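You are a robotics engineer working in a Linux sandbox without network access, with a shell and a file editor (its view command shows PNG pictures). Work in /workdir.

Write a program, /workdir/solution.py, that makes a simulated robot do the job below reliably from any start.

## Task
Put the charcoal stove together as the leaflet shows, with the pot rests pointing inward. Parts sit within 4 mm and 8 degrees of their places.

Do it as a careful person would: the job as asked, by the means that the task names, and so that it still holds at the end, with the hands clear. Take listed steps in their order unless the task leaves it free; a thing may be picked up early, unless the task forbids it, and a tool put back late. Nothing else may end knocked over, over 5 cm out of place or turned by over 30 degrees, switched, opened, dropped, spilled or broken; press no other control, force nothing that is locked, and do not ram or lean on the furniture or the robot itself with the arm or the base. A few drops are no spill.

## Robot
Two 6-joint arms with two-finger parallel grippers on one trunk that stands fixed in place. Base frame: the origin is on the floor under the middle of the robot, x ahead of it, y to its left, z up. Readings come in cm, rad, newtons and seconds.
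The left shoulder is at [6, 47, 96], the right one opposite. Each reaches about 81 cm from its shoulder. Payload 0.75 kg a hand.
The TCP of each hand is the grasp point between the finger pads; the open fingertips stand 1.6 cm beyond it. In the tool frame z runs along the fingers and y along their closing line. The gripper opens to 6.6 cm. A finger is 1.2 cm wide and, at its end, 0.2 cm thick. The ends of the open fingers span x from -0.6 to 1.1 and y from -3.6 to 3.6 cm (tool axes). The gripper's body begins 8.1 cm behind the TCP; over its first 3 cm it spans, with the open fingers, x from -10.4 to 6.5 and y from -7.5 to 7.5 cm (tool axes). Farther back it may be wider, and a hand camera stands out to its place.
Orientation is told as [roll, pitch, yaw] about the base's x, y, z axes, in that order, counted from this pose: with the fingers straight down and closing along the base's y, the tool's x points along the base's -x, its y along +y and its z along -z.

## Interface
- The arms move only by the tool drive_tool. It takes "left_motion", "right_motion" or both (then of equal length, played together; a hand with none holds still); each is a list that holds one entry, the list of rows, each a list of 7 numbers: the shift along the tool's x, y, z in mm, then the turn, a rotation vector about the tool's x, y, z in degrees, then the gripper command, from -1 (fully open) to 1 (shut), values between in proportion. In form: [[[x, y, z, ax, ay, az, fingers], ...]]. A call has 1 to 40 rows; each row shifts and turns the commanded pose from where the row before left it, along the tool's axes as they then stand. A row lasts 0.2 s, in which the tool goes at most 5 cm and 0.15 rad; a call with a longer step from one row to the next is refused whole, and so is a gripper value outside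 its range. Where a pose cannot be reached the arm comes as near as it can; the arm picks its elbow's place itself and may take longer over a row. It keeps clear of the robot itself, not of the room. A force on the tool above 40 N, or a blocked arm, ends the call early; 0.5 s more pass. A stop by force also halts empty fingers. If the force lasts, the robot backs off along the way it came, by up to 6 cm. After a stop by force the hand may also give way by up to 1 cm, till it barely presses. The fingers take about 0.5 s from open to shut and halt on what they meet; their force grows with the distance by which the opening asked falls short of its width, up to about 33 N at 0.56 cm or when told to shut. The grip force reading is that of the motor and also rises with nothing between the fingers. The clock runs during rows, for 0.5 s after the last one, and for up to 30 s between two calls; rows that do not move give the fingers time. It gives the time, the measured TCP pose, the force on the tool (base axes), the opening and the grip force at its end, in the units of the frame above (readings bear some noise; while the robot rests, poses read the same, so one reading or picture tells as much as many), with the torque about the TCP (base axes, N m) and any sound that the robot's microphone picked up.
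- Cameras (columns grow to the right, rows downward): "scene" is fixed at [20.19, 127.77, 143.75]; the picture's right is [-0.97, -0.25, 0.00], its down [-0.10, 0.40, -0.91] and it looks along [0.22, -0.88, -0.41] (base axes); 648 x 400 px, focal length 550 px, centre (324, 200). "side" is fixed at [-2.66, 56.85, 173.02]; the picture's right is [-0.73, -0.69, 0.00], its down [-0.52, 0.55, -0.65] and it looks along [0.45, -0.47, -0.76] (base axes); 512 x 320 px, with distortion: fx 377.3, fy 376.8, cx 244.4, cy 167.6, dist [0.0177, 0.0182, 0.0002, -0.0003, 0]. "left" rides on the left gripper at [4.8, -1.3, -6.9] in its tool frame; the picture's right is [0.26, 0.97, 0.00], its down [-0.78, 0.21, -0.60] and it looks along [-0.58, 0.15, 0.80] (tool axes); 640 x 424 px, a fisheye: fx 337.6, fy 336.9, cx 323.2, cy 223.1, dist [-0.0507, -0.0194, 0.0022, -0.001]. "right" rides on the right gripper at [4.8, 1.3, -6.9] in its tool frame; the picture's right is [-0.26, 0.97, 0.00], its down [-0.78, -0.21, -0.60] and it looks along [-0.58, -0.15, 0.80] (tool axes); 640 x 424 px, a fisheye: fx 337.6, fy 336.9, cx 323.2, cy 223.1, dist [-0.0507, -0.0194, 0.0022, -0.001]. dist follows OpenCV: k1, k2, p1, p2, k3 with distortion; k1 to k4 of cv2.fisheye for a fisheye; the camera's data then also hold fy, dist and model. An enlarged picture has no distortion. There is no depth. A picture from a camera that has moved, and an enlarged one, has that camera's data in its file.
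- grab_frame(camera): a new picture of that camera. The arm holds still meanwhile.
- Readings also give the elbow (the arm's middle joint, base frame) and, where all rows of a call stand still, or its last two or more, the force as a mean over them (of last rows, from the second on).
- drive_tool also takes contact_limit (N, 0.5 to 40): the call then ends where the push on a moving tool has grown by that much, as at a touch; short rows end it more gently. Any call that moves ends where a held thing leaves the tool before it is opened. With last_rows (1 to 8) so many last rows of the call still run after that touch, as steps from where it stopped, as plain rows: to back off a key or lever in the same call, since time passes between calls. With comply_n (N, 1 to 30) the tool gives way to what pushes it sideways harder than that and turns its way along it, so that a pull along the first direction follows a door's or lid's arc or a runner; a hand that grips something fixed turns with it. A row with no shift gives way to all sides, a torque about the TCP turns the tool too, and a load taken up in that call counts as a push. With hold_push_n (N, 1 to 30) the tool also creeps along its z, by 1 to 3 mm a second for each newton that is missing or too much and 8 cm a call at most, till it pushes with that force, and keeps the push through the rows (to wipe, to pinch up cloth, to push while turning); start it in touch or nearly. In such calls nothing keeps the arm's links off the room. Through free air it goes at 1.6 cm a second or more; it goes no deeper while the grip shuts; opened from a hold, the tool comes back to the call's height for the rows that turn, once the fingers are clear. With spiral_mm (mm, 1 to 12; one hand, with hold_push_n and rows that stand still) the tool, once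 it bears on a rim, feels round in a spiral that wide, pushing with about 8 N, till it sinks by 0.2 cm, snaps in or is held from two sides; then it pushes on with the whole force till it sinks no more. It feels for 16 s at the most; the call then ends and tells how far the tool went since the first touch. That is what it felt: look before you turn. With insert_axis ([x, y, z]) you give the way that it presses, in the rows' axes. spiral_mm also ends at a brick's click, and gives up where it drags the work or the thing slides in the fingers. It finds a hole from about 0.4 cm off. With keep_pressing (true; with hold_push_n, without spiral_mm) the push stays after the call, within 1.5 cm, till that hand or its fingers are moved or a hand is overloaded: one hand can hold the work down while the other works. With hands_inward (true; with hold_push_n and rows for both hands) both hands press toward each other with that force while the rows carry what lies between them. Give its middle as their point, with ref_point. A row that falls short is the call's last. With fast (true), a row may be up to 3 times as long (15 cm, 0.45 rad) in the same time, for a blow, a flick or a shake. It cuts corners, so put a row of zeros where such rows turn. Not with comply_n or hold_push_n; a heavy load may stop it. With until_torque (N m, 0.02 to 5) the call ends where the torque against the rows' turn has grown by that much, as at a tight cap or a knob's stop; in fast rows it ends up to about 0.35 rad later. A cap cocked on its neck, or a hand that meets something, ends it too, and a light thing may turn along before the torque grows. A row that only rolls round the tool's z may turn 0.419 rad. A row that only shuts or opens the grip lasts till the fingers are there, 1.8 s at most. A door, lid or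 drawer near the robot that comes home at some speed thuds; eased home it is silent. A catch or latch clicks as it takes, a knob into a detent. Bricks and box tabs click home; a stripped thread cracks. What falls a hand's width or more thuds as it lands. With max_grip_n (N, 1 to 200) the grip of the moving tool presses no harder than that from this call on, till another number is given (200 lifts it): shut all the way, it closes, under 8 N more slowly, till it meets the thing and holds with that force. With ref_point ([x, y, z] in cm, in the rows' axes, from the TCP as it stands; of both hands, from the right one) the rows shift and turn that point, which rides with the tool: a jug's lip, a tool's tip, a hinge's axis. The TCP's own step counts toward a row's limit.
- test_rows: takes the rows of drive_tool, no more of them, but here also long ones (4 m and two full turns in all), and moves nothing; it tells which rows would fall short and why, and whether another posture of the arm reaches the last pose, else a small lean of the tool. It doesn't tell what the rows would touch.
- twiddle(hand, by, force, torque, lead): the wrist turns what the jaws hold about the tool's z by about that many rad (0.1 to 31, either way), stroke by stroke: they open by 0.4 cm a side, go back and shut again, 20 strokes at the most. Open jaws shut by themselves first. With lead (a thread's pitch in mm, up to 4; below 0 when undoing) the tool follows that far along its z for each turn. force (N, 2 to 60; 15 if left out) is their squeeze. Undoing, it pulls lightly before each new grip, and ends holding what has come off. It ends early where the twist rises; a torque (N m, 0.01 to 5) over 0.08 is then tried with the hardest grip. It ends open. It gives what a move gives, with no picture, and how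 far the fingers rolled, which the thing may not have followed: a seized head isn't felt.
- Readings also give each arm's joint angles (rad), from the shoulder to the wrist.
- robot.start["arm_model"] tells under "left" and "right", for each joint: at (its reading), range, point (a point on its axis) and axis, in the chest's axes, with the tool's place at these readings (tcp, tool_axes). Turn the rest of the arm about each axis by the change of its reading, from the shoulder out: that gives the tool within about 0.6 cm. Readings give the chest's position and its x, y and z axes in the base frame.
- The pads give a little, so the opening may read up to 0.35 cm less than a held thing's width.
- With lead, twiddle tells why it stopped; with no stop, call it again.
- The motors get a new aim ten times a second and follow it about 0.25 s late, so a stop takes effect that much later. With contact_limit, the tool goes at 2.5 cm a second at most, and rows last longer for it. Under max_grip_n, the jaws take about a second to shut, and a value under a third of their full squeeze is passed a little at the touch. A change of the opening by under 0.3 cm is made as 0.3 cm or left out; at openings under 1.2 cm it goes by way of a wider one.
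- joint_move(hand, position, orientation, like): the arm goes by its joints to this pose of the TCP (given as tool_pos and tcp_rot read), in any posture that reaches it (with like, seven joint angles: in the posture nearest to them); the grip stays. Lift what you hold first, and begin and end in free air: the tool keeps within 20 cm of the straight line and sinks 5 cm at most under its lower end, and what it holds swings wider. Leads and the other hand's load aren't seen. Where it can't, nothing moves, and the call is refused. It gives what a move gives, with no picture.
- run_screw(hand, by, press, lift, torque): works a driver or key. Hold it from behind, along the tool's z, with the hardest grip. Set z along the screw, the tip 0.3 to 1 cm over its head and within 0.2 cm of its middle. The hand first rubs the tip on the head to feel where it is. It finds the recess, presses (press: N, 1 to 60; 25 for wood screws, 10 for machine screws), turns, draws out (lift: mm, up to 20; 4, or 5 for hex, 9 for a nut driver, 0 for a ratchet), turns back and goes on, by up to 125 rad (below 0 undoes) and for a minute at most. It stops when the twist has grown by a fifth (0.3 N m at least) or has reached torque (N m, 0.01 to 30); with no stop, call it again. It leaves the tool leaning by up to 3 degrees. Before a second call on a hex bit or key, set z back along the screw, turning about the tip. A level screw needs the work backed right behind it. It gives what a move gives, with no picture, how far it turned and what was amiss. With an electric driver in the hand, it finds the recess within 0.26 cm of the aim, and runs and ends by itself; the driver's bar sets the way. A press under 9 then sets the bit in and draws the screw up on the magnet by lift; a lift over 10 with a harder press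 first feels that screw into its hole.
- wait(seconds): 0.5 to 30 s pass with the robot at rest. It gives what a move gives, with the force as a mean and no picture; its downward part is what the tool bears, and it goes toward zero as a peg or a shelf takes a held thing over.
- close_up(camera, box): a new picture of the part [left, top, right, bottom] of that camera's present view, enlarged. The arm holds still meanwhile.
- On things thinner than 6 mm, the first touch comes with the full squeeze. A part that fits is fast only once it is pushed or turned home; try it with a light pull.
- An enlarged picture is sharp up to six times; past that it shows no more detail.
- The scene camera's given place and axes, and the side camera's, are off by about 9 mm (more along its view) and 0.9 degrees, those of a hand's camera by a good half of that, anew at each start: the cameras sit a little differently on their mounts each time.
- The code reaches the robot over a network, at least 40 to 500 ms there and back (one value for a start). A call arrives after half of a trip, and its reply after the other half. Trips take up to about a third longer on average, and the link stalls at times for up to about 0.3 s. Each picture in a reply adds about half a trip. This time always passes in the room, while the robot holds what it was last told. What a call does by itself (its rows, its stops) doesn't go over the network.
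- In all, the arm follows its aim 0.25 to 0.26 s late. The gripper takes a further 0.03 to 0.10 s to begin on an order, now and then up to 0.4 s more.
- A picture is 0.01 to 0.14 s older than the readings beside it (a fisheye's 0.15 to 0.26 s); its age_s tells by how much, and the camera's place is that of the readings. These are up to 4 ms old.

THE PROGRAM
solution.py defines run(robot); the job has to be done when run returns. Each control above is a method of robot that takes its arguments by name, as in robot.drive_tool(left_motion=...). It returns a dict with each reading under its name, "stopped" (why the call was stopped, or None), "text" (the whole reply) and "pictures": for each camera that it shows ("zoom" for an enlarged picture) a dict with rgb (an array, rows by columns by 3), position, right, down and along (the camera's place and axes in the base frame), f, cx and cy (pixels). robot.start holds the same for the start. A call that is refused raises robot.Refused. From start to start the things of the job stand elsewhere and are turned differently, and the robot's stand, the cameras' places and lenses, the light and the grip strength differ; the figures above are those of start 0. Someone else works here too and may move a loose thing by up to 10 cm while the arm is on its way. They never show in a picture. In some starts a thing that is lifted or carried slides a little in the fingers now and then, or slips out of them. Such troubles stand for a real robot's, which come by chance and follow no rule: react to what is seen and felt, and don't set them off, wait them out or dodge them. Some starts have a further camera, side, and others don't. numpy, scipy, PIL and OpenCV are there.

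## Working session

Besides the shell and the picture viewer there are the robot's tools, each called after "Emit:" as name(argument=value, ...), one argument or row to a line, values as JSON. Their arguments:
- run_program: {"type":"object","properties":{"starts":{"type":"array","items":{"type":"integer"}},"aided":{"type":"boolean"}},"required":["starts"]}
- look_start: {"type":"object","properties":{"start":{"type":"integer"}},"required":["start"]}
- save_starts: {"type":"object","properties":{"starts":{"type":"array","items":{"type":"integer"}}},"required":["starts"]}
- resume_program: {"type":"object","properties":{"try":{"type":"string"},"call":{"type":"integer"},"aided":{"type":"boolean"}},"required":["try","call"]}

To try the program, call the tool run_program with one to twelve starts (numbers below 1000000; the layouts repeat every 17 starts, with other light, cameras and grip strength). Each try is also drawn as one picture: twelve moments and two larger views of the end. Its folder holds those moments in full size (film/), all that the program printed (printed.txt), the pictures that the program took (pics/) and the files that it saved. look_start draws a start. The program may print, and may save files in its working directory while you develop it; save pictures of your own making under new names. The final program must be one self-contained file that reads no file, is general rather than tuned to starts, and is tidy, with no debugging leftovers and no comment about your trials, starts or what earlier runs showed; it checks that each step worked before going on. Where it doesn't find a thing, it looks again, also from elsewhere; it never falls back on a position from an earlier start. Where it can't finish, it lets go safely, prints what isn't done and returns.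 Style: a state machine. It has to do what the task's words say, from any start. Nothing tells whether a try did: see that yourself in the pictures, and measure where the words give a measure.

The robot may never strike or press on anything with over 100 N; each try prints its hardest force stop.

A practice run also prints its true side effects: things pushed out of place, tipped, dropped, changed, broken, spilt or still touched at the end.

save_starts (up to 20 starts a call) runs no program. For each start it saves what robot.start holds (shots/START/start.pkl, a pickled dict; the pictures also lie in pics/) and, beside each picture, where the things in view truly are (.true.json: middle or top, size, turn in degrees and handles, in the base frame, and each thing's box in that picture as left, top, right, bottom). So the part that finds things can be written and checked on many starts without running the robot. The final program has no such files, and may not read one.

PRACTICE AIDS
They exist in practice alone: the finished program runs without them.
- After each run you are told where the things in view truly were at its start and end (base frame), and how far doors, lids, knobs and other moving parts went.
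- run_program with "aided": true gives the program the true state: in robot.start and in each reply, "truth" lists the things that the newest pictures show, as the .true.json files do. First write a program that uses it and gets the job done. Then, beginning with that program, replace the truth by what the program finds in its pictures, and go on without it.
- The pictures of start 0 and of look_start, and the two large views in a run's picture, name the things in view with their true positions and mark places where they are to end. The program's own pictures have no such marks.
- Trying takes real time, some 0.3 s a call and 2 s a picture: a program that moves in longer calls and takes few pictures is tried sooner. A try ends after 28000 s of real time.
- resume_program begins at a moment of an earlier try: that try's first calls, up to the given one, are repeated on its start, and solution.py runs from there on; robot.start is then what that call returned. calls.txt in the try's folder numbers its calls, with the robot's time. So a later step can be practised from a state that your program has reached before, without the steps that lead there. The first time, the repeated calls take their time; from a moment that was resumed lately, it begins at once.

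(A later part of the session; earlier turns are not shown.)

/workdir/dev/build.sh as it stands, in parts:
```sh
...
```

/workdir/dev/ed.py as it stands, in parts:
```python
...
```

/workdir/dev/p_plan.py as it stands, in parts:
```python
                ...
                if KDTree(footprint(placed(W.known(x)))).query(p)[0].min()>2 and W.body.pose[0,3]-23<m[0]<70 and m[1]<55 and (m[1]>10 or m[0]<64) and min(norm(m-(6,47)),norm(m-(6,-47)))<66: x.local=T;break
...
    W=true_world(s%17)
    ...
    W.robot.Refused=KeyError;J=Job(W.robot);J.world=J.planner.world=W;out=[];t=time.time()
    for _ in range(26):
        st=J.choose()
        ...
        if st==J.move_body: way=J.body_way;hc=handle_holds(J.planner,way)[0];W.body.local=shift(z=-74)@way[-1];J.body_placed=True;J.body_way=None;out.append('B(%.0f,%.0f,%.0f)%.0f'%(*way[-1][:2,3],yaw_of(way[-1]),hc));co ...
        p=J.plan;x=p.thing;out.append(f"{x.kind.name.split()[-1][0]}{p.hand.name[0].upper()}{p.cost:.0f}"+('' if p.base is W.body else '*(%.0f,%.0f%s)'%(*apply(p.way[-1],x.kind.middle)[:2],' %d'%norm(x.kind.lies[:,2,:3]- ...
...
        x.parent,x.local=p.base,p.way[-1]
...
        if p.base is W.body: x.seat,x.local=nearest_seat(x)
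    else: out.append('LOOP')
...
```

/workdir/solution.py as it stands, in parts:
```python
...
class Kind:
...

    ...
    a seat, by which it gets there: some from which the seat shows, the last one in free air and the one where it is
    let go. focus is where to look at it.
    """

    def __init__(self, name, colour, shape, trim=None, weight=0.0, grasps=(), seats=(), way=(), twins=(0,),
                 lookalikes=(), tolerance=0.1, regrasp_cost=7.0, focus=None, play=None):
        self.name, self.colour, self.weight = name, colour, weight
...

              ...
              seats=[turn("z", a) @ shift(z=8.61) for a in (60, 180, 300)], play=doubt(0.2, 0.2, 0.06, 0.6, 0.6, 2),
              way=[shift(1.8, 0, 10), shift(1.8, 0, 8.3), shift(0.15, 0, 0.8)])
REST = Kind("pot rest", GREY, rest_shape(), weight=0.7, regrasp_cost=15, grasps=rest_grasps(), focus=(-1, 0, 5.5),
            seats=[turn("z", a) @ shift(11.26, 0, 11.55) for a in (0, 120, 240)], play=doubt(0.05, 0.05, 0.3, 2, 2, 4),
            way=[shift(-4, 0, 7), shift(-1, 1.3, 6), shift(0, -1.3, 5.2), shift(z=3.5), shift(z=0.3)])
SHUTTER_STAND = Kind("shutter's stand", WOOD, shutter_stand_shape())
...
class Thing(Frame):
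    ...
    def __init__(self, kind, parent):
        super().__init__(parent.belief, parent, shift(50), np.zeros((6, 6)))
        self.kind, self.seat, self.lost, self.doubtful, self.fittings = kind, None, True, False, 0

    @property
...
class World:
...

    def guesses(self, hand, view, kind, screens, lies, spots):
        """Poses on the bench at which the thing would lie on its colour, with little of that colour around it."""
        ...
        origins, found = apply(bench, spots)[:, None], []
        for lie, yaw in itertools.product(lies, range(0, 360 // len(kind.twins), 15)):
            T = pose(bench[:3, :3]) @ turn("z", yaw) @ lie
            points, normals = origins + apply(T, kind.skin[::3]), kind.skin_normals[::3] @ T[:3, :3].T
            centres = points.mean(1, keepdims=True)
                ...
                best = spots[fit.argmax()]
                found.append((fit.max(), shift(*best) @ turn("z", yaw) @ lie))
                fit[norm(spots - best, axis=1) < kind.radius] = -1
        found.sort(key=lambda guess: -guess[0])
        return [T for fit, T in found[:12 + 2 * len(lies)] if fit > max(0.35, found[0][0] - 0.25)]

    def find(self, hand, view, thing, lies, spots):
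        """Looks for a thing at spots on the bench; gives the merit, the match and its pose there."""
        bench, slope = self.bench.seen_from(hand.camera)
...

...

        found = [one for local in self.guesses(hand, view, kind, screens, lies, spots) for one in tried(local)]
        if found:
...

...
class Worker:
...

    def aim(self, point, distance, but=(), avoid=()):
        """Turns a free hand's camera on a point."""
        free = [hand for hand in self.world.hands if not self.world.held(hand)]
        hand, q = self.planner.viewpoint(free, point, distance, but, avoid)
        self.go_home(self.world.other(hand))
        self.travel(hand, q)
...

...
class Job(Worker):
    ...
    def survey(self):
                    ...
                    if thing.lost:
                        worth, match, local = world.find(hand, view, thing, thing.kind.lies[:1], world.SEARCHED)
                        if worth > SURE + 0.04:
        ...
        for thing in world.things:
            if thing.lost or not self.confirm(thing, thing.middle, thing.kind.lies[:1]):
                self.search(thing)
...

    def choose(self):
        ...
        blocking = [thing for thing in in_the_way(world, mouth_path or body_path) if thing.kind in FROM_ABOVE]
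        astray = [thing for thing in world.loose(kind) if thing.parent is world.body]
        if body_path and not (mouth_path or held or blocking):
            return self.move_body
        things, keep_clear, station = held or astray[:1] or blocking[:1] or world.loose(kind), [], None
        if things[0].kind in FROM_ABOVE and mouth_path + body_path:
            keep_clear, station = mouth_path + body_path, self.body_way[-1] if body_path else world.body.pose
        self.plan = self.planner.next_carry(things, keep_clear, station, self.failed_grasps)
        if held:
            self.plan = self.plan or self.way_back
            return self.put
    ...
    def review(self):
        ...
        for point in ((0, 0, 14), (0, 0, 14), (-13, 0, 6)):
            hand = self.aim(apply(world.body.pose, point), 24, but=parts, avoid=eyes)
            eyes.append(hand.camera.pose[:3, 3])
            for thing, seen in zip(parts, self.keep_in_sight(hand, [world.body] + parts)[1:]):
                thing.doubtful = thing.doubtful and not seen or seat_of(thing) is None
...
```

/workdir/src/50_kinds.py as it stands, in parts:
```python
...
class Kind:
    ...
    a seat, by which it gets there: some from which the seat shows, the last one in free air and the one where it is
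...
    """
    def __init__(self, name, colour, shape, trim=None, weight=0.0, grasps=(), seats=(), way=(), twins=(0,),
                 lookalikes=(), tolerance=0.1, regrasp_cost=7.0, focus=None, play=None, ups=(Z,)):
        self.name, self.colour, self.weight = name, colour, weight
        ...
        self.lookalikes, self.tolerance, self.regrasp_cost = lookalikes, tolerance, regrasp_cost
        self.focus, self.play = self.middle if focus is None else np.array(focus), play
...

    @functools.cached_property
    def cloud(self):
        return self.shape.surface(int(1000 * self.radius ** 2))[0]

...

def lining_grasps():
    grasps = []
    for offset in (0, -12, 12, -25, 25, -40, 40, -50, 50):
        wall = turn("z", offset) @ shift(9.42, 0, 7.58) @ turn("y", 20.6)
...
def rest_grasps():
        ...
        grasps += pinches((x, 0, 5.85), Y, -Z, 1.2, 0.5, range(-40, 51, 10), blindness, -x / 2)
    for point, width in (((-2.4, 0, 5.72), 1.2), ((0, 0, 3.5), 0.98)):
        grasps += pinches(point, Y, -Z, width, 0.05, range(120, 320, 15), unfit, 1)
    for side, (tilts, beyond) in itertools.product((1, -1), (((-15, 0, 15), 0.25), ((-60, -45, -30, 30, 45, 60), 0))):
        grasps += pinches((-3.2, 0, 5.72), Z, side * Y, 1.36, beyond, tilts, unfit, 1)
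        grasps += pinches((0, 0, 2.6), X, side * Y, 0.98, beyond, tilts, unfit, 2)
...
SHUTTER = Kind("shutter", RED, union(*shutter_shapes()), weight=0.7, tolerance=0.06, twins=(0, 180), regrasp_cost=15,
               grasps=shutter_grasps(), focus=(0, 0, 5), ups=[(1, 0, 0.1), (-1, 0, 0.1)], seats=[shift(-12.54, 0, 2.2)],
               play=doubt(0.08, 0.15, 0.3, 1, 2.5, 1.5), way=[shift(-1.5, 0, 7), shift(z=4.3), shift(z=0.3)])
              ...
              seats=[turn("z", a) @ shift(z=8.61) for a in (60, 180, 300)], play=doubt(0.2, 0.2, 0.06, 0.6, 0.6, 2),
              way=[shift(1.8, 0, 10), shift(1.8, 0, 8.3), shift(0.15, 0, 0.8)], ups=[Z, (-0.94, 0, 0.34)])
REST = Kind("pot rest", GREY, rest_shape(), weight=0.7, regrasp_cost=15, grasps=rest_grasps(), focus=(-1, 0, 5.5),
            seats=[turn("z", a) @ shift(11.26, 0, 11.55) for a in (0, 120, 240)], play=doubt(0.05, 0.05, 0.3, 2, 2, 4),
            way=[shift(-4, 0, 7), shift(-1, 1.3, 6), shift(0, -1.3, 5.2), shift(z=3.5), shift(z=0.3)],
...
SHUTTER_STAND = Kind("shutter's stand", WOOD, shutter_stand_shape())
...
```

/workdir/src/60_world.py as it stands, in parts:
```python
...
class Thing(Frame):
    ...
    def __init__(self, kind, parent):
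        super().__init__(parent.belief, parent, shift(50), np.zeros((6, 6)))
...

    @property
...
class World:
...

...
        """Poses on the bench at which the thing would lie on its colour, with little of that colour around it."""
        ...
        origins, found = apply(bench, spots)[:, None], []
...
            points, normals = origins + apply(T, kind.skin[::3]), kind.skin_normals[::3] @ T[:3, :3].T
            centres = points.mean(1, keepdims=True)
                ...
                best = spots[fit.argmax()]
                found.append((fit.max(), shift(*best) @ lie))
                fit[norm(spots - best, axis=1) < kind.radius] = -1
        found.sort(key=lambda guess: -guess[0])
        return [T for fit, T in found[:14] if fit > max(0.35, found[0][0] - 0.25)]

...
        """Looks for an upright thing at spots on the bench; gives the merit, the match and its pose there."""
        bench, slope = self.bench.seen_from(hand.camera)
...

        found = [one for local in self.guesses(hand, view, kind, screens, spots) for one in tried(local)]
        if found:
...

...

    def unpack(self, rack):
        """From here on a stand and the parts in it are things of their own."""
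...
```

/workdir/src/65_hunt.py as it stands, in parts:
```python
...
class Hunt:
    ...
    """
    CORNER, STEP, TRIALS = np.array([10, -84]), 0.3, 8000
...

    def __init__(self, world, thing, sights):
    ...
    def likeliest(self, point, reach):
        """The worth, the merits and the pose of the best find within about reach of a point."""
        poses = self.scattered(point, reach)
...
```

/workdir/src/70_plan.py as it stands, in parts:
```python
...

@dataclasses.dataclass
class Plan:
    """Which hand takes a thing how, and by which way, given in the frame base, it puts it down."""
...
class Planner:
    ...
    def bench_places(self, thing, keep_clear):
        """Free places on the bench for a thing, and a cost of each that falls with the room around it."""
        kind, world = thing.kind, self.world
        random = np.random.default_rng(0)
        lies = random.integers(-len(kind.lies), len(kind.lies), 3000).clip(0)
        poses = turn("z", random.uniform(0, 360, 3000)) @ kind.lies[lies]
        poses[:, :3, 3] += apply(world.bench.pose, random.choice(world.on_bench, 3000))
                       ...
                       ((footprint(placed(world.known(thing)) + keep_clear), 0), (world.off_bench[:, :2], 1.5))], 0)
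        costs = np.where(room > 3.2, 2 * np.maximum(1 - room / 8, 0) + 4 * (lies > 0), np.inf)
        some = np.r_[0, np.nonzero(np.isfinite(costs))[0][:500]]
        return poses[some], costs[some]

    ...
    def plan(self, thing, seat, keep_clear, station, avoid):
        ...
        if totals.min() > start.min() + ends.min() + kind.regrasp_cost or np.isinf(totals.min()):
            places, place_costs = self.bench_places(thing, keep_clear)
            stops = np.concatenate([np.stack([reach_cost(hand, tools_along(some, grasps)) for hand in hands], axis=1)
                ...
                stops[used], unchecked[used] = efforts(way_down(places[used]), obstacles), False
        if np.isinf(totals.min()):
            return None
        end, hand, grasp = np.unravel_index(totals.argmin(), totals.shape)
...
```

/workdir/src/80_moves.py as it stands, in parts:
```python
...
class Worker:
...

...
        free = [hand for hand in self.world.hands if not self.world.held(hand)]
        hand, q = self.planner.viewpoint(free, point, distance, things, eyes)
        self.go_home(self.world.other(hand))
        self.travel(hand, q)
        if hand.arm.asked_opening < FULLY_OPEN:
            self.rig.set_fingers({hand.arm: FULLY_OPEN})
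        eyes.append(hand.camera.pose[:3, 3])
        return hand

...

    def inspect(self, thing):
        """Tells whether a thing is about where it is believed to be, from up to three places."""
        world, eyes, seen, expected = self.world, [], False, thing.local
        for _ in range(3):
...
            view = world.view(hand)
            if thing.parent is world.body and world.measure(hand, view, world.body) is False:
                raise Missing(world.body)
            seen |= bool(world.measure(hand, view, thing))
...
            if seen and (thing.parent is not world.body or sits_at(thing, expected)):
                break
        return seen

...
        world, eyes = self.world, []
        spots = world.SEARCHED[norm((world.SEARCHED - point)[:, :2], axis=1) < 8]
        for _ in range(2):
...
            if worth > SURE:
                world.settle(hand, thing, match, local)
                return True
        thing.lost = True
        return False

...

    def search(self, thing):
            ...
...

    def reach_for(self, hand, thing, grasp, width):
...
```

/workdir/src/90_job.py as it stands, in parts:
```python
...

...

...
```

```bash
cd /workdir/dev; cat > /tmp/e.py <<'E'
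from ed import sub
s=open('/workdir/src/50_kinds.py').read()
a=s.index('''
    @functools.cached_property
    def lies''');b=s.index('\n\ndef lining_grasps')
open('/workdir/src/50_kinds.py','w').write(s[:a]+s[b:])
sub('50','focus=None, play=None):','focus=None, play=None, ups=(Z,)):')
sub('50','''let go. focus is where to look at it.''','''let go. focus is where to look at it, and ups are the directions in it that can point up on the bench.''')
sub('50','''np.array(focus), play
''','''np.array(focus), play
        turns = [pose(Rotation.align_vectors([Z], [up])[0].as_matrix()) for up in ups]
        self.lies = np.array([shift(*-apply(T, self.middle)[:2], -apply(T, corners)[:, 2].min()) @ T for T in turns])
''')
sub('50','''grasps=shutter_grasps(), focus=(0, 0, 5), seats''','''grasps=shutter_grasps(), focus=(0, 0, 5), ups=[(1, 0, 0.1), (-1, 0, 0.1)], seats''')
sub('50','''shift(0.15, 0, 0.8)])''','''shift(0.15, 0, 0.8)], ups=[Z, (-0.94, 0, 0.34)])''')
sub('50','''shift(z=3.5), shift(z=0.3)])''','''shift(z=3.5), shift(z=0.3)],
            ups=[X + Z, -X, Y, -Y, -Z])''')
sub('60','''    def guesses(self, hand, view, kind, screens, lies, spots):''','''    def guesses(self, hand, view, kind, screens, spots):''')
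sub('60','''        for lie, yaw in itertools.product(lies, range(0, 360 // len(kind.twins), 15)):
            T = pose(bench[:3, :3]) @ turn("z", yaw) @ lie
''','''        for lie in turn("z", np.arange(0, 360 // len(kind.twins), 15)) @ kind.lies[0]:
            T = pose(bench[:3, :3]) @ lie
''')
sub('60','''shift(*best) @ turn("z", yaw) @ lie))''','''shift(*best) @ lie))''')
sub('60','''found[:12 + 2 * len(lies)]''','''found[:14]''')
sub('60','''def find(self, hand, view, thing, lies, spots):
        """Looks for a thing at spots''','''def find(self, hand, view, thing, spots):
        """Looks for an upright thing at spots''')
sub('60','''kind, screens, lies, spots) for one''','''kind, screens, spots) for one''')
sub('60','''    def unpack(self, rack):''','''    def regain(self, thing, T):
        """Takes in that a lost part was found at a pose."""
        points = apply(inv(self.body.pose) @ T, thing.kind.points)
        parent = self.body if norm(points.mean(0)[:2]) < 14 and points[:, 2].min() > 1.7 else self.bench
        thing.put(parent, inv(parent.pose) @ T, upright_doubt(thing.kind, T, 0.3, 0.3, 0.2, 2, 2, 3))
        thing.lost, thing.strayed = False, True

    def unpack(self, rack):''')
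sub('60','''        self.kind, self.seat, self.lost, self.doubtful, self.fittings = kind, None, True, False, 0
''','''        self.kind, self.seat, self.fittings = kind, None, 0
        self.lost, self.doubtful, self.strayed = True, False, False
''')
s=open('/workdir/src/80_moves.py').read()
a=s.index('    def inspect(');b=s.index('    def reach_for(')
s=s[:a]+'''    def glance(self, hand, view, but):
        """Checks the things on the bench that a picture shows from near by."""
        for thing in self.world.known(but):
            if thing.parent is not self.world.body and norm(thing.middle - hand.camera.pose[:3, 3]) < 45:
                if self.world.measure(hand, view, thing) is False and thing.kind in LEAFLET:
                    thing.doubtful = thing.parent not in self.world.hands

    def inspect(self, thing):
        """Tells whether a thing is about where it is believed to be, from up to three places."""
        world, eyes, seen, expected = self.world, [], False, thing.local
        for _ in range(3):
            hand = self.aim(apply(thing.pose, thing.kind.focus), 16 + thing.kind.radius, eyes, [thing])
            view = world.view(hand)
            if thing.parent is world.body and world.measure(hand, view, world.body) is False:
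                raise Missing(world.body)
            seen |= bool(world.measure(hand, view, thing))
            self.glance(hand, view, thing)
            if seen and (thing.parent is not world.body or sits_at(thing, expected)):
                break
        return seen

    def confirm(self, thing, point):
        """Takes a close look at a point and makes sure that the thing stands there."""
        world, eyes = self.world, []
        spots = world.SEARCHED[norm((world.SEARCHED - point)[:, :2], axis=1) < 8]
        for _ in range(2):
            hand = self.aim(point, 19 + thing.kind.radius, eyes, [thing])
            worth, match, local = world.find(hand, world.view(hand), thing, spots)
            if worth > SURE:
                world.settle(hand, thing, match, local)
                return True
        thing.lost = True
        return False

    def haunts(self, thing):
        """The points round which to look for a thing, beginning where it was last."""
        last = np.r_[thing.middle[:2], self.world.bench.local[2, 3] + 3]
        grid = [np.r_[x, y, last[2]] for x in (36, 56) for y in (-42, -20, 15, 42)]
        return [last] + sorted(grid, key=lambda point: norm(point - last))

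    def search(self, thing):
        """Looks for a lost thing that stands upright on the bench."""
        world, eyes = self.world, []
        for point in self.haunts(thing):
            hand = self.aim(point, 32, eyes)
            worth, _, local = world.find(hand, world.view(hand), thing, world.SEARCHED)
            if worth > 0.48 and self.confirm(thing, apply(world.bench.pose @ local, thing.kind.middle)):
                return True
        return False

    def sights(self, thing, point, distance, eyes):
        """Looks at a point from two more places."""
        for _ in range(2):
            hand = self.aim(point, distance, eyes)
            view = self.world.view(hand)
            self.glance(hand, view, thing)
            yield Sight(self.world, hand, view, thing)

    def hunt(self, thing):
        """Looks for a lost part that may lie anyhow and on anything."""
        for point in self.haunts(thing):
            sights, eyes = list(self.sights(thing, point, 32, [])), []
            worth, merits, T = Hunt(self.world, thing, sights).likeliest(point, 18)
            for least in (Hunt.PROMISING, Hunt.LIKELY, Hunt.LIKELY):
                if worth < least:
                    break
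                middle = apply(T, thing.kind.middle)
                sights = sights[-2:] + list(self.sights(thing, middle, 15 + thing.kind.radius, eyes))
                worth, merits, T = Hunt(self.world, thing, sights).likeliest(middle, 6)
                if merits[-2:].min() > SURE and np.sort(merits)[1:].mean() > 0.72:
                    self.world.regain(thing, T)
                    return True
        return False

'''+s[b:]
open('/workdir/src/80_moves.py','w').write(s)
sub('80','''    def aim(self, point, distance, but=(), avoid=()):
        """Turns a free hand's camera on a point."""''','''    def aim(self, point, distance, eyes, things=()):
        """Turns a free hand's camera on a point of some things, away from its earlier places, and adds to those."""''')
sub('80','''distance, but, avoid)
        self.go_home''','''distance, things, eyes)
        self.go_home''')
sub('80','''FULLY_OPEN})
        return hand
''','''FULLY_OPEN})
        eyes.append(hand.camera.pose[:3, 3])
        return hand
''')
sub('65','''0.3, 8000
''','''0.3, 8000
    PROMISING, LIKELY = 2.6, 3.6  # worths of a find
''')
sub('65','''The merits of the pose within about reach of a point that the pictures speak for most, and that pose.''','''The worth, the merits and the pose of the best find within about reach of a point.''')
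sub('90','''thing, thing.kind.lies[:1], world.SEARCHED)''','''thing, world.SEARCHED)''')
sub('90','''thing.middle, thing.kind.lies[:1])''','''thing.middle)''')
sub('90','''24, but=parts, avoid=eyes)
            eyes.append(hand.camera.pose[:3, 3])
''','''24, eyes, parts)
''')
s=open('/workdir/src/90_job.py').read()
a=s.index('    def check(');b=s.index('    def move_body(')
s=s[:a]+'''    def check(self):
        """Makes sure where each doubtful thing is, and whether it sits in a seat."""
        for thing in self.world.things:
            if thing.doubtful:
                if thing.lost or not self.inspect(thing):
                    thing.lost = True
                    if not (self.search(thing) if thing.kind is BODY else self.hunt(thing)):
                        print("The %s can't be found." % thing.kind.name)
                        return None
                past_mending = self.world.locked(thing) or thing.fittings >= self.MOST_FITTINGS
                thing.seat, thing.doubtful = seat_of(thing, 3 if past_mending else 1), False
        return self.choose

'''+s[b:]
open('/workdir/src/90_job.py','w').write(s)
sub('90','''        for thing in world.things:
            if thing.lost and thing.kind in (BODY, kind) and not self.search(thing):
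                return None
''','')
sub('90','''        for thing in world.things:
            if thing.lost or not self.confirm(thing, thing.middle):
                self.search(thing)
        for thing in world.known():
            if isinstance(thing.kind, Rack):
                world.unpack(thing)
        if world.body.lost:
            return None
        world.chart(views)
        return self.choose
''','''        for thing in world.known():
            self.confirm(thing, thing.middle)
        for thing in world.things:
            thing.doubtful = thing.lost and not self.search(thing)
            if thing.lost and thing.kind not in LEAFLET:
                raise Trouble("the %s can't be found" % thing.kind.name)
        for rack in RACKS:
            world.unpack(*world.all(rack))
        world.chart(views)
        return self.check
''')
sub('90','''        astray = [thing for thing in world.loose(kind) if thing.parent is world.body]
        if body_path and not (mouth_path or held or blocking):
            return self.move_body
        things, keep_clear, station = held or astray[:1] or blocking[:1] or world.loose(kind), [], None
        if things[0].kind in FROM_ABOVE and mouth_path + body_path:
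            keep_clear, station = mouth_path + body_path, self.body_way[-1] if body_path else world.body.pose
        self.plan = self.planner.next_carry(things, keep_clear, station, self.failed_grasps)
        if held:
''','''        if body_path and not (mouth_path or held or blocking):
            return self.move_body
        urgent = held + [thing for thing in world.loose(kind) if thing.parent is world.body] + blocking
        strays = [thing for thing in world.loose(kind) if thing.strayed]
        for things in filter(None, [urgent[:1]] if urgent else [strays[:1], world.loose(kind)]):
            keep_clear, station = [], None
            if things[0].kind in FROM_ABOVE and mouth_path + body_path:
                keep_clear, station = mouth_path + body_path, self.body_way[-1] if body_path else world.body.pose
            self.plan = self.planner.next_carry(things, keep_clear, station, self.failed_grasps)
            if self.plan:
                break
        if held:
''')
sub('90','''        world, empty = self.world, []
''','''        world, empty = self.world, []
        if world.on_bench is None:
            return self.survey
''')
sub('90','''thing.doubtful = thing.parent not in world.hands''','''thing.doubtful = thing.parent not in world.hands and thing.kind in [BODY] + LEAFLET''')
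s=open('p_plan.py').read()
s=s.replace('def dry(s):','def dry(s,drop=None):').replace('range(22)','range(26)').replace("        x.parent,x.local=p.base,p.way[-1]\n","        if drop and drop(W,x,out): continue\n        x.parent,x.local=p.base,p.way[-1]\n        if drop and x.strayed and p.base is W.body: break\n").replace("' TILT'*bool(tilt_of(p.way[-1])>5)","' %d'%norm(x.kind.lies[:,2,:3]-p.way[-1][2,:3],axis=1).argmin()")
open('p_plan.py','w').write(s)
E
PYTHONPATH=. python3 /tmp/e.py; cat > p_drop.py <<'E'
from p_plan import *
K=eval(sys.argv[1])
def mk(s):
    r=np.random.default_rng(s);n=[r.integers(len(K.seats))]
    def drop(W,x,out):
        if x.kind is not K: return
        n[0]-=1
        if n[0]!=-1: return
        for _ in range(300):
            k=1 if K is LINING else r.choice([1,2,2,3,3,4]) if K is REST else r.integers(len(K.lies));f=r.uniform(0,1)**2
            T=shift(*(x.middle*(1-f)+f*W.body.middle)[:2]+r.normal(size=2)*6)@turn('z',r.uniform(0,360))@K.lies[k];p=apply(T,K.points)[:,:2]
            d=KDTree(footprint(placed(W.known(x)))).query(p)[0].min()
            if d>.2 and p[:,0].min()>27: break
        x.parent,x.local,x.strayed=W.bench,T,True;out[:]=['lie%d (%.0f,%.0f) gap%.1f'%(k,*x.middle[:2],d)];return True
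    return drop
for s in map(int,sys.argv[2:]): dry(s%17,mk(s))
E
(timeout 280 python3 p_drop.py REST $(seq 0 11) > /tmp/a.txt 2>&1 &  (timeout 130 python3 p_drop.py SHUTTER $(seq 0 7); timeout 200 python3 p_drop.py LINING $(seq 0 7)) > /tmp/b.txt 2>&1; wait; cat /tmp/a.txt /tmp/b.txt)
```

```text
0 lie4 (48,-26) gap1.9 rR49*(52,-30 4) rR54*(52,-54 4) rR48*(52,-30 4) rR54*(52,-54 4) rR48*(52,-30 4) rR54*(52,-54 4) rR48*(52,-30 4) rR54*(52,-54 4) rR48*(52,-30 4) rR54*(52,-54 4) rR48*(52,-30 4) rR54*(52,-54 4) rR48*(52,-30 4) rR54*(52,-54 4) rR48*(52,-30 4) rR54*(52,-54 4) LOOP 13s
1 lie2 (47,-17) gap1.6 rR25*(44,-27 0) rR1 5s
2 lie2 (54,-53) gap4.9 rR44*(52,-28 0) rR20*(38,18 0) rL1 5s
3 lie2 (48,-38) gap1.3 rR33*(31,-51 1) rR8 4s
4 lie2 (44,-25) gap2.9 rR55*(48,-51 2) rR31*(37,-51 1) rR7 6s
5 lie2 (46,-30) gap3.7 rR42*(42,-27 0) rR28*(44,-27 0) rR12 4s
6 lie3 (36,-18) gap1.3 rR46*(38,-50 3) rR24*(32,-48 0) rR1 9s
7 lie1 (52,-51) gap9.9 rR27*(37,-51 1) rR7 6s
8 lie4 (50,-22) gap1.8 rR51*(44,-38 4) rR31*(43,-48 1) rR6 8s
9 lie4 (42,-18) gap0.5 rR35*(37,-51 1) rR8 6s
10 lie4 (48,-28) gap2.6 rR41*(61,-45 4) rR43*(40,-45 4) rR37*(37,-51 1) rR7 6s
11 lie4 (53,-15) gap0.5 rR2 rR8 FAIL[('pot rest', [53.0, -15.0], 0)] 9s
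0 lie1 (46,-20) gap4.7 sR2 2s
1 lie0 (37,-13) gap4.9 sR18*(37,-54 0) sR2 4s
2 lie0 (49,-17) gap0.2 sR2 1s
3 lie0 (44,-18) gap1.2 FAIL[('shutter', [44.0, -18.0], -127)] 7s
4 lie1 (66,-13) gap3.4 FAIL[('shutter', [66.0, -13.0], -26)] 7s
5 lie1 (49,-21) gap0.9 sR27*(34,-24 1) sR2 5s
6 lie1 (43,-17) gap2.6 sR11 2s
7 lie1 (44,-30) gap0.3 sR4 2s
0 lie1 (46,37) gap27.2 lL20*(46,30 0) lL7 5s
1 lie1 (48,37) gap5.3 lL10 3s
2 lie1 (60,-2) gap0.5 lL28*(48,44 1) lL10 5s
3 lie1 (63,17) gap16.1 lL20*(36,39 0) lL6 4s
4 lie1 (46,32) gap19.5 lL25*(55,40 0) lL8 6s
5 lie1 (49,26) gap12.7 lL20*(36,39 0) lL6 4s
6 lie1 (39,26) gap14.3 lL29*(43,40 1) lL10 7s
7 lie1 (32,25) gap7.5 lL10 4s
```

```bash
cd /workdir/dev; cat > /tmp/e.py <<'E'
from ed import sub
s=open('/workdir/src/70_plan.py').read()
a=s.index('            places, place_costs = self.bench');b=s.index('        if np.isinf(totals.min()):\n            return None')
s=s[:a]+'''            places, lies, place_costs = self.bench_places(thing, keep_clear)
            low = crowding(kind.lies[:, None] @ grasps, open_balls(widths), [], lambda points: points[..., 2])
            stops = np.stack([low[lies]] * 2, axis=1)
            for k, (place, stop) in itertools.product(range(2), zip(places, stops)):
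                some = np.isfinite(stop[k])
                stop[k, some] += reach_cost(hands[k], tools_along(way_down(place[None]), grasps[some]))[0]
            unchecked, place_costs = np.ones(len(places), bool), place_costs + kind.regrasp_cost
            for _ in range(len(places) + 1):
                vias, used = by_way_of(start, stops, place_costs, costs, ends.min(0), 30 if park else np.inf)
                used = [place for place in used if unchecked[place]]
                if not used:
                    break
                stops[used], unchecked[used] = efforts(way_down(places[used]), obstacles), False
            totals = np.r_[totals, vias]
'''+s[b:]
open('/workdir/src/70_plan.py','w').write(s)
sub('70','''@dataclasses.dataclass
class Plan:''','''def by_way_of(start, stops, place_costs, weakness, end, most):
    """The cost of getting a thing to its end by each first place, hand and grasp; and the cheapest chain's places.

    start, stops and end hold the cost of each hand and grasp there. No place counts as farther from the end than most.
    """
    onward, next_place, layers = end, np.full(end.shape, -1), []
    for _ in range(4):
        leaving = (stops + weakness + onward).reshape(len(stops), -1)
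        layers.append(next_place.ravel()[leaving.argmin(1)])
        via = stops + (np.minimum(leaving.min(1), most) + place_costs)[:, None, None]
        next_place, onward = np.where(via.min(0) < end, via.argmin(0), -1), np.minimum(via.min(0), end)
    chain = [(start + via).min((1, 2)).argmin()]
    while layers[-1][chain[-1]] >= 0:
        chain.append(layers.pop()[chain[-1]])
    return start + via, chain


@dataclasses.dataclass
class Plan:''')
sub('70','''        return poses[some], costs[some]''','''        return poses[some], lies[some], costs[some]''')
sub('70','''Free places on the bench for a thing, and a cost of each that falls with the room around it.''','''Free places on the bench for a thing, its lie at each, and a cost that falls with the room around it.''')
sub('70','''        lies = random.integers(-len(kind.lies), len(kind.lies), 3000).clip(0)
''','''        lies = random.integers(len(kind.lies), size=(2, 3000)).min(0)
''')
sub('70','[0][:500]]','[0][:800]]')
sub('70','+ 4 * (lies > 0)','+ 2 * (lies > 0)')
sub('50','ups=[X + Z, -X, Y, -Y, -Z]','ups=[X + Z, -X, Y, -Y]')
sub('50','''(((-2.4, 0, 5.72), 1.2), ((0, 0, 3.5), 0.98))''','''(((-1.5, 0, 5.72), 1.2), ((-4.5, 0, 5.72), 1.2), ((0, 0, 3), 0.98))''')
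sub('50','''pinches((-3.2, 0, 5.72), Z''','''pinches((-4.2, 0, 5.72), Z''')
E
PYTHONPATH=. python3 /tmp/e.py; (timeout 280 python3 p_drop.py REST $(seq 0 19) > /tmp/a.txt 2>&1 &  (timeout 130 python3 p_drop.py SHUTTER $(seq 8 19); timeout 200 python3 p_drop.py LINING $(seq 8 15)) > /tmp/b.txt 2>&1; wait; cat /tmp/a.txt /tmp/b.txt | cut -c1-150)
```

```text
Traceback (most recent call last):
  File "/workdir/dev/p_drop.py", line 16, in <module>
    for s in map(int,sys.argv[2:]): dry(s%17,mk(s))
                                    ~~~^^^^^^^^^^^^
  File "/workdir/dev/p_plan.py", line 40, in dry
    if drop and drop(W,x,out): continue
                ~~~~^^^^^^^^^
  File "/workdir/dev/p_drop.py", line 11, in drop
    T=shift(*(x.middle*(1-f)+f*W.body.middle)[:2]+r.normal(size=2)*6)@turn('z',r.uniform(0,360))@K.lies[k];p=apply(T,K.points)[:,:2]
                                                                                                 ~~~~~~^^^
IndexError: index 4 is out of bounds for axis 0 with size 4
8 lie0 (34,-24) gap0.8 sR13 4s
9 lie1 (44,-15) gap2.4 sR21*(38,-18 1) sR2 3s
10 lie1 (42,-24) gap0.2 sR26*(36,-12 1) sR2 3s
11 lie1 (34,-27) gap0.7 sR2 1s
12 lie0 (40,-46) gap2.0 sR4 2s
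13 lie1 (45,-14) gap0.7 FAIL[('shutter', [45.0, -14.0], 42)] 3s
14 lie1 (42,-21) gap3.5 sR2 3s
15 lie1 (49,-22) gap6.6 sR4 1s
16 lie1 (53,-13) gap1.9 FAIL[('shutter', [53.0, -13.0], 100)] 3s
0 lie0 (57,-14) gap0.3 FAIL[('shutter', [57.0, -14.0], -141)] 2s
1 lie0 (40,-20) gap4.1 sR4 2s
2 lie1 (56,-22) gap0.5 FAIL[('shutter', [56.0, -22.0], -62)] 2s
8 lie1 (53,37) gap27.9 lL10 9s
9 lie1 (50,39) gap6.7 lL12 8s
10 lie1 (55,32) gap21.9 lL10 5s
11 lie1 (44,31) gap3.6 lL12 6s
12 lie1 (43,10) gap0.3 lL15 9s
13 lie1 (52,30) gap19.6 lL20 6s
14 lie1 (52,2) gap0.2 lL31*(54,16 1) lL13 14s
15 lie1 (62,40) gap31.6 lL10 8s
```

```bash
cd /workdir/dev; sed -i "s/@K.lies\[k\];/@[*K.lies,shift(2.5,0,6.4)@turn('x',180)][k];/" p_drop.py; (timeout 280 python3 p_drop.py REST $(seq 0 11) > /tmp/a.txt 2>&1 & timeout 280 python3 p_drop.py REST $(seq 12 23) > /tmp/b.txt 2>&1; wait; cat /tmp/a.txt /tmp/b.txt | cut -c1-150)
```

```text
0 lie4 (47,-26) gap1.8 rR47*(56,-54 1) rR26*(52,-48 1) rR8 6s
1 lie2 (47,-17) gap1.6 rR48*(52,-46 2) rR24*(38,-54 0) rR1 6s
2 lie2 (54,-53) gap4.9 rR31*(37,-54 1) rR7 5s
3 lie2 (48,-38) gap1.3 rR29*(31,-54 1) rR7 5s
4 lie2 (44,-25) gap2.9 rR51*(46,-52 2) rR28*(32,-50 1) rR7 7s
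5 lie2 (46,-30) gap3.7 rR30*(31,-54 1) rR7 4s
6 lie3 (36,-18) gap1.3 rR0 rR35*(38,-51 0) rR10 10s
7 lie1 (52,-51) gap9.9 rR24*(38,-54 1) rR6 6s
8 lie4 (50,-22) gap1.9 rR55*(46,-42 3) rR28*(38,-54 1) rR6 11s
9 lie4 (42,-18) gap0.5 rR55*(44,-46 3) rR26*(34,-48 0) rR1 12s
10 lie4 (48,-28) gap2.5 rR31*(48,-39 1) rR7 7s
11 lie4 (53,-15) gap0.5 rR2 rR8 FAIL[('pot rest', [53.0, -15.0], 0)] 15s
12 lie2 (38,-15) gap0.5 rR28*(34,-54 0) rR1 9s
13 lie4 (46,-12) gap0.2 rR55*(34,-48 2) rR28*(32,-50 1) rR7 7s
14 lie2 (62,-21) gap0.2 rR46*(52,-46 2) rR24*(38,-54 0) rR1 11s
15 lie3 (43,-25) gap2.5 rR53*(48,-51 3) rR30*(43,-54 1) rR8 9s
16 lie1 (54,-29) gap3.5 rR7 12s
0 lie4 (55,-31) gap2.8 rR30*(52,-48 1) rR8 5s
1 lie2 (48,-26) gap1.8 rR29*(32,-50 1) rR7 5s
2 lie4 (45,-30) gap0.9 rR79*(46,-54 2) rR52*(37,-27 2) rR29*(52,-24 0) rR4 10s
3 lie2 (48,-47) gap1.9 rR42*(32,-22 0) rR12 6s
4 lie3 (44,-27) gap1.6 rR45*(34,-52 3) rR23*(34,-51 0) rR1 11s
5 lie2 (45,-43) gap2.0 rR29*(31,-54 1) rR7 5s
6 lie3 (46,-30) gap0.7 rR27*(34,-48 0) rR1 11s
```

```bash
cd /workdir; cat dev/x_few.py; cat > dev/x_slip.py <<'E'

Job.MOST_TROUBLES = 12
_put = Job.put; _done = set()
def _slip(J):
    p = J.plan; x, h = p.thing, p.hand
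    key = x.kind if x.kind is not REST else x
    if x.kind in (SHUTTER, LINING, REST) and key not in _done and p.base is J.world.body:
        _done.add(key); rnd = np.random.default_rng(int(abs(x.middle[1]) * 100)); f = rnd.uniform(0, .8) ** 2
        d = apply(p.base.pose @ p.way[0], x.kind.middle) - x.middle
        J.glide({h: shift(*d * (f, f, f)) @ h.pose}, 10)
        J.rig.set_fingers({h.arm: h.arm.opening + 0.8}); J.glide({h: shift(z=2) @ h.pose}); J.rig.set_fingers({h.arm: 0})
        raise Trouble('TEST DROP %.2f' % f)
    return _put(J)
Job.put = _slip
E
LIMIT=2400 EXTRA=dev/x_slip.py dev/build.sh
```

```text
Job.MOST_TROUBLES = 8
2340 solution.py
```

Emit:
run_program(
  starts=[23,24,27],
  aided=true,
)

```text
start 23: the program ran to its end; ended at 1574 s after 656 calls; force stops 0; side effects: none; picture: runs/024_start23/film.png
truly, at the start (base frame, cm): ash pan middle [37.6, -17.1, 75.2], turned -73.0 degrees; air shutter middle [37.0, -30.0, 78.9], turned -90.0 degrees; cast grate middle [31.2, 3.9, 75.2], turned 137.0 degrees; clay lining middle [56.3, 30.9, 77.8], turned -86.0 degrees; clay lining middle [57.4, 47.9, 77.8], turned 34.0 degrees; clay lining middle [35.1, 38.8, 77.8], turned -167.0 degrees; pot rest middle [53.4, -19.0, 78.5], turned 0.0 degrees; pot rest middle [53.4, -25.0, 78.5], turned 0.0 degrees; pot rest middle [53.4, -31.0, 78.5], turned 0.0 degrees; stove body middle [53.5, 5.0, 81.3], turned -90.0 degrees
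truly, at the end (base frame, cm): ash pan middle [29.3, -8.0, 77.4], turned -53.0 degrees; air shutter middle [25.2, -10.9, 79.9], turned -54.0 degrees; cast grate middle [35.3, -3.6, 83.2], turned 126.0 degrees; clay lining middle [29.8, -7.7, 86.4], turned -142.0 degrees; clay lining middle [41.2, -6.5, 86.4], turned -25.0 degrees; clay lining middle [34.4, 3.0, 86.4], turned 98.0 degrees; pot rest middle [53.4, -19.0, 78.5], turned 0.0 degrees; pot rest middle [55.3, -24.1, 76.6], turned 8.0 degrees; pot rest middle [53.4, -31.0, 78.5], turned 0.0 degrees
Trouble: TEST DROP 0.54
Trouble: stopped in row 10 (right hand): the arm was blocked; the commanded pose is now the measured one
Trouble: TEST DROP 0.44
Trouble: TEST DROP 0.00
Trouble: no place to look from
Trouble: no place to look from
The pot rest can't be found.
Not fitted: pot rest, pot rest, pot rest

start 24: the program ran to its end; ended at 1187 s after 748 calls; force stops 0; side effects: none; picture: runs/024_start24/film.png
truly, at the start (base frame, cm): ash pan middle [33.5, -21.0, 75.2], turned -79.0 degrees; air shutter middle [37.0, -35.0, 78.9], turned -90.0 degrees; cast grate middle [32.8, 7.2, 75.2], turned -97.0 degrees; clay lining middle [52.4, 21.3, 77.8], turned -103.0 degrees; clay lining middle [49.9, 46.1, 77.8], turned 138.0 degrees; clay lining middle [31.0, 26.1, 77.8], turned -4.0 degrees; pot rest middle [53.4, -24.0, 78.5], turned 0.0 degrees; pot rest middle [53.4, -30.0, 78.5], turned 0.0 degrees; pot rest middle [53.4, -36.0, 78.5], turned 0.0 degrees; stove body middle [53.5, 0.0, 81.3], turned -90.0 degrees
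truly, at the end (base frame, cm): ash pan middle [28.6, -8.2, 77.4], turned -54.0 degrees; air shutter middle [24.6, -11.3, 79.9], turned 126.0 degrees; cast grate middle [34.6, -4.1, 83.2], turned 126.0 degrees; clay lining middle [29.4, -7.8, 86.4], turned -144.0 degrees; clay lining middle [34.0, 2.6, 86.4], turned 95.0 degrees; clay lining middle [40.3, -6.7, 86.4], turned -22.0 degrees; pot rest middle [41.5, 1.1, 88.7], turned 36.0 degrees; pot rest middle [26.7, -0.5, 88.7], turned 156.0 degrees; pot rest middle [35.6, -12.5, 88.7], turned -84.0 degrees
Trouble: TEST DROP 0.01
Trouble: right hand out of reach, approached as far as the arm can
Trouble: TEST DROP 0.10
Trouble: the lining doesn't show in the fingers
Trouble: TEST DROP 0.12
Trouble: TEST DROP 0.00
Trouble: TEST DROP 0.01
The stove is put together.

start 27: the program ran to its end; ended at 173 s after 80 calls; force stops 0; side effects: none; picture: runs/024_start27/film.png
truly, at the start (base frame, cm): ash pan middle [34.0, -16.4, 75.2], turned -85.0 degrees; air shutter middle [37.0, -30.0, 78.9], turned -90.0 degrees; cast grate middle [30.5, 3.5, 75.2], turned -98.0 degrees; clay lining middle [60.5, 32.2, 77.8], turned -68.0 degrees; clay lining middle [45.6, 50.6, 77.8], turned 87.0 degrees; clay lining middle [38.9, 35.1, 77.8], turned -5.0 degrees; pot rest middle [53.4, -19.0, 78.5], turned 0.0 degrees; pot rest middle [53.4, -25.0, 78.5], turned 0.0 degrees; pot rest middle [53.4, -31.0, 78.5], turned 0.0 degrees; stove body middle [53.5, 5.0, 81.3], turned -90.0 degrees
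truly, at the end (base frame, cm): ash pan middle [43.2, -16.7, 75.2], turned -84.0 degrees; air shutter middle [37.0, -30.0, 78.9], turned -90.0 degrees; cast grate middle [30.9, -54.1, 75.2], turned -71.0 degrees; clay lining middle [60.5, 32.2, 77.8], turned -68.0 degrees; clay lining middle [45.6, 50.6, 77.8], turned 87.0 degrees; clay lining middle [38.9, 35.1, 77.8], turned -5.0 degrees; pot rest middle [53.4, -19.0, 78.5], turned 0.0 degrees; pot rest middle [53.4, -25.0, 78.5], turned 0.0 degrees; pot rest middle [53.4, -31.0, 78.5], turned 0.0 degrees
Trouble: the ash pan isn't where it was
Not fitted: ash pan, shutter, grate, lining, lining, lining, pot rest, pot rest, pot rest
```

```bash
cd /workdir; ls; ls runs | tail -20; wc -l src/*.py dev/*.py; cat dev/build.sh
```

```text
__pycache__
bak
dev
pics
runs
shots
solution.py
src
start0
019_start1
019_start3
019_start9
020_start3
021_start3
022_start11
022_start15
022_start17
022_start18
022_start3
022_start8
023_start19
023_start20
023_start21
023_start23
023_start24
023_start27
024_start23
024_start24
024_start27
   223 src/10_geom.py
    96 src/20_shapes.py
   225 src/30_vision.py
   192 src/40_arm.py
   178 src/50_kinds.py
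   391 src/60_world.py
   144 src/65_hunt.py
   239 src/70_plan.py
    71 src/75_station.py
   232 src/80_moves.py
   246 src/90_job.py
    16 dev/a_bias.py
    20 dev/a_err.py
    20 dev/a_err2.py
    26 dev/a_find.py
    29 dev/a_seat.py
     8 dev/a_stiff.py
    20 dev/a_vis.py
    11 dev/a_vis2.py
    24 dev/b_body.py
    15 dev/b_pan.py
    27 dev/b_parts.py
    11 dev/b_rest.py
     9 dev/b_shut.py
    82 dev/bundle.py
     8 dev/closeups.py
    14 dev/cmp.py
    19 dev/d_hunt.py
     8 dev/d_mask.py
    21 dev/d_set.py
     3 dev/ed.py
    39 dev/f_body.py
     5 dev/f_body3.py
    27 dev/f_finger.py
    39 dev/f_parts.py
   174 dev/geom_old.py
    19 dev/judge.py
    64 dev/kin0.py
    44 dev/lib.py
   104 dev/mfit.py
    12 dev/mont.py
     7 dev/mv.py
    16 dev/p_drop.py
    47 dev/p_plan.py
     9 dev/p_st.py
    12 dev/p_top.py
    15 dev/show.py
    13 dev/slides.py
     5 dev/t.py
     6 dev/v1.py
    15 dev/v2.py
     5 dev/v3.py
    12 dev/v4.py
     4 dev/v5.py
    88 dev/wrap.py
    28 dev/x_close.py
    34 dev/x_collect.py
    20 dev/x_drop.py
     1 dev/x_few.py
    24 dev/x_fine.py
     1 dev/x_lenient.py
    32 dev/x_pan.py
    14 dev/x_slip.py
  3563 total
#!/bin/bash
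# usage: [LIMIT=s] [STOP=expr] [RESUME="('011_start0',55)"] dev/build.sh [final]
cd /workdir; tar czf bak/src_$(date +%d%H%M%S).tgz src; cat src/*.py > solution.py
if [ "$1" != final ]; then cat dev/wrap.py $EXTRA >> solution.py; echo "LIMIT=${LIMIT:-2400}; STOP=\"${STOP}\"; RESUME=${RESUME:-None}" >> solution.py; fi
python3 -m py_compile solution.py && wc -l solution.py
```

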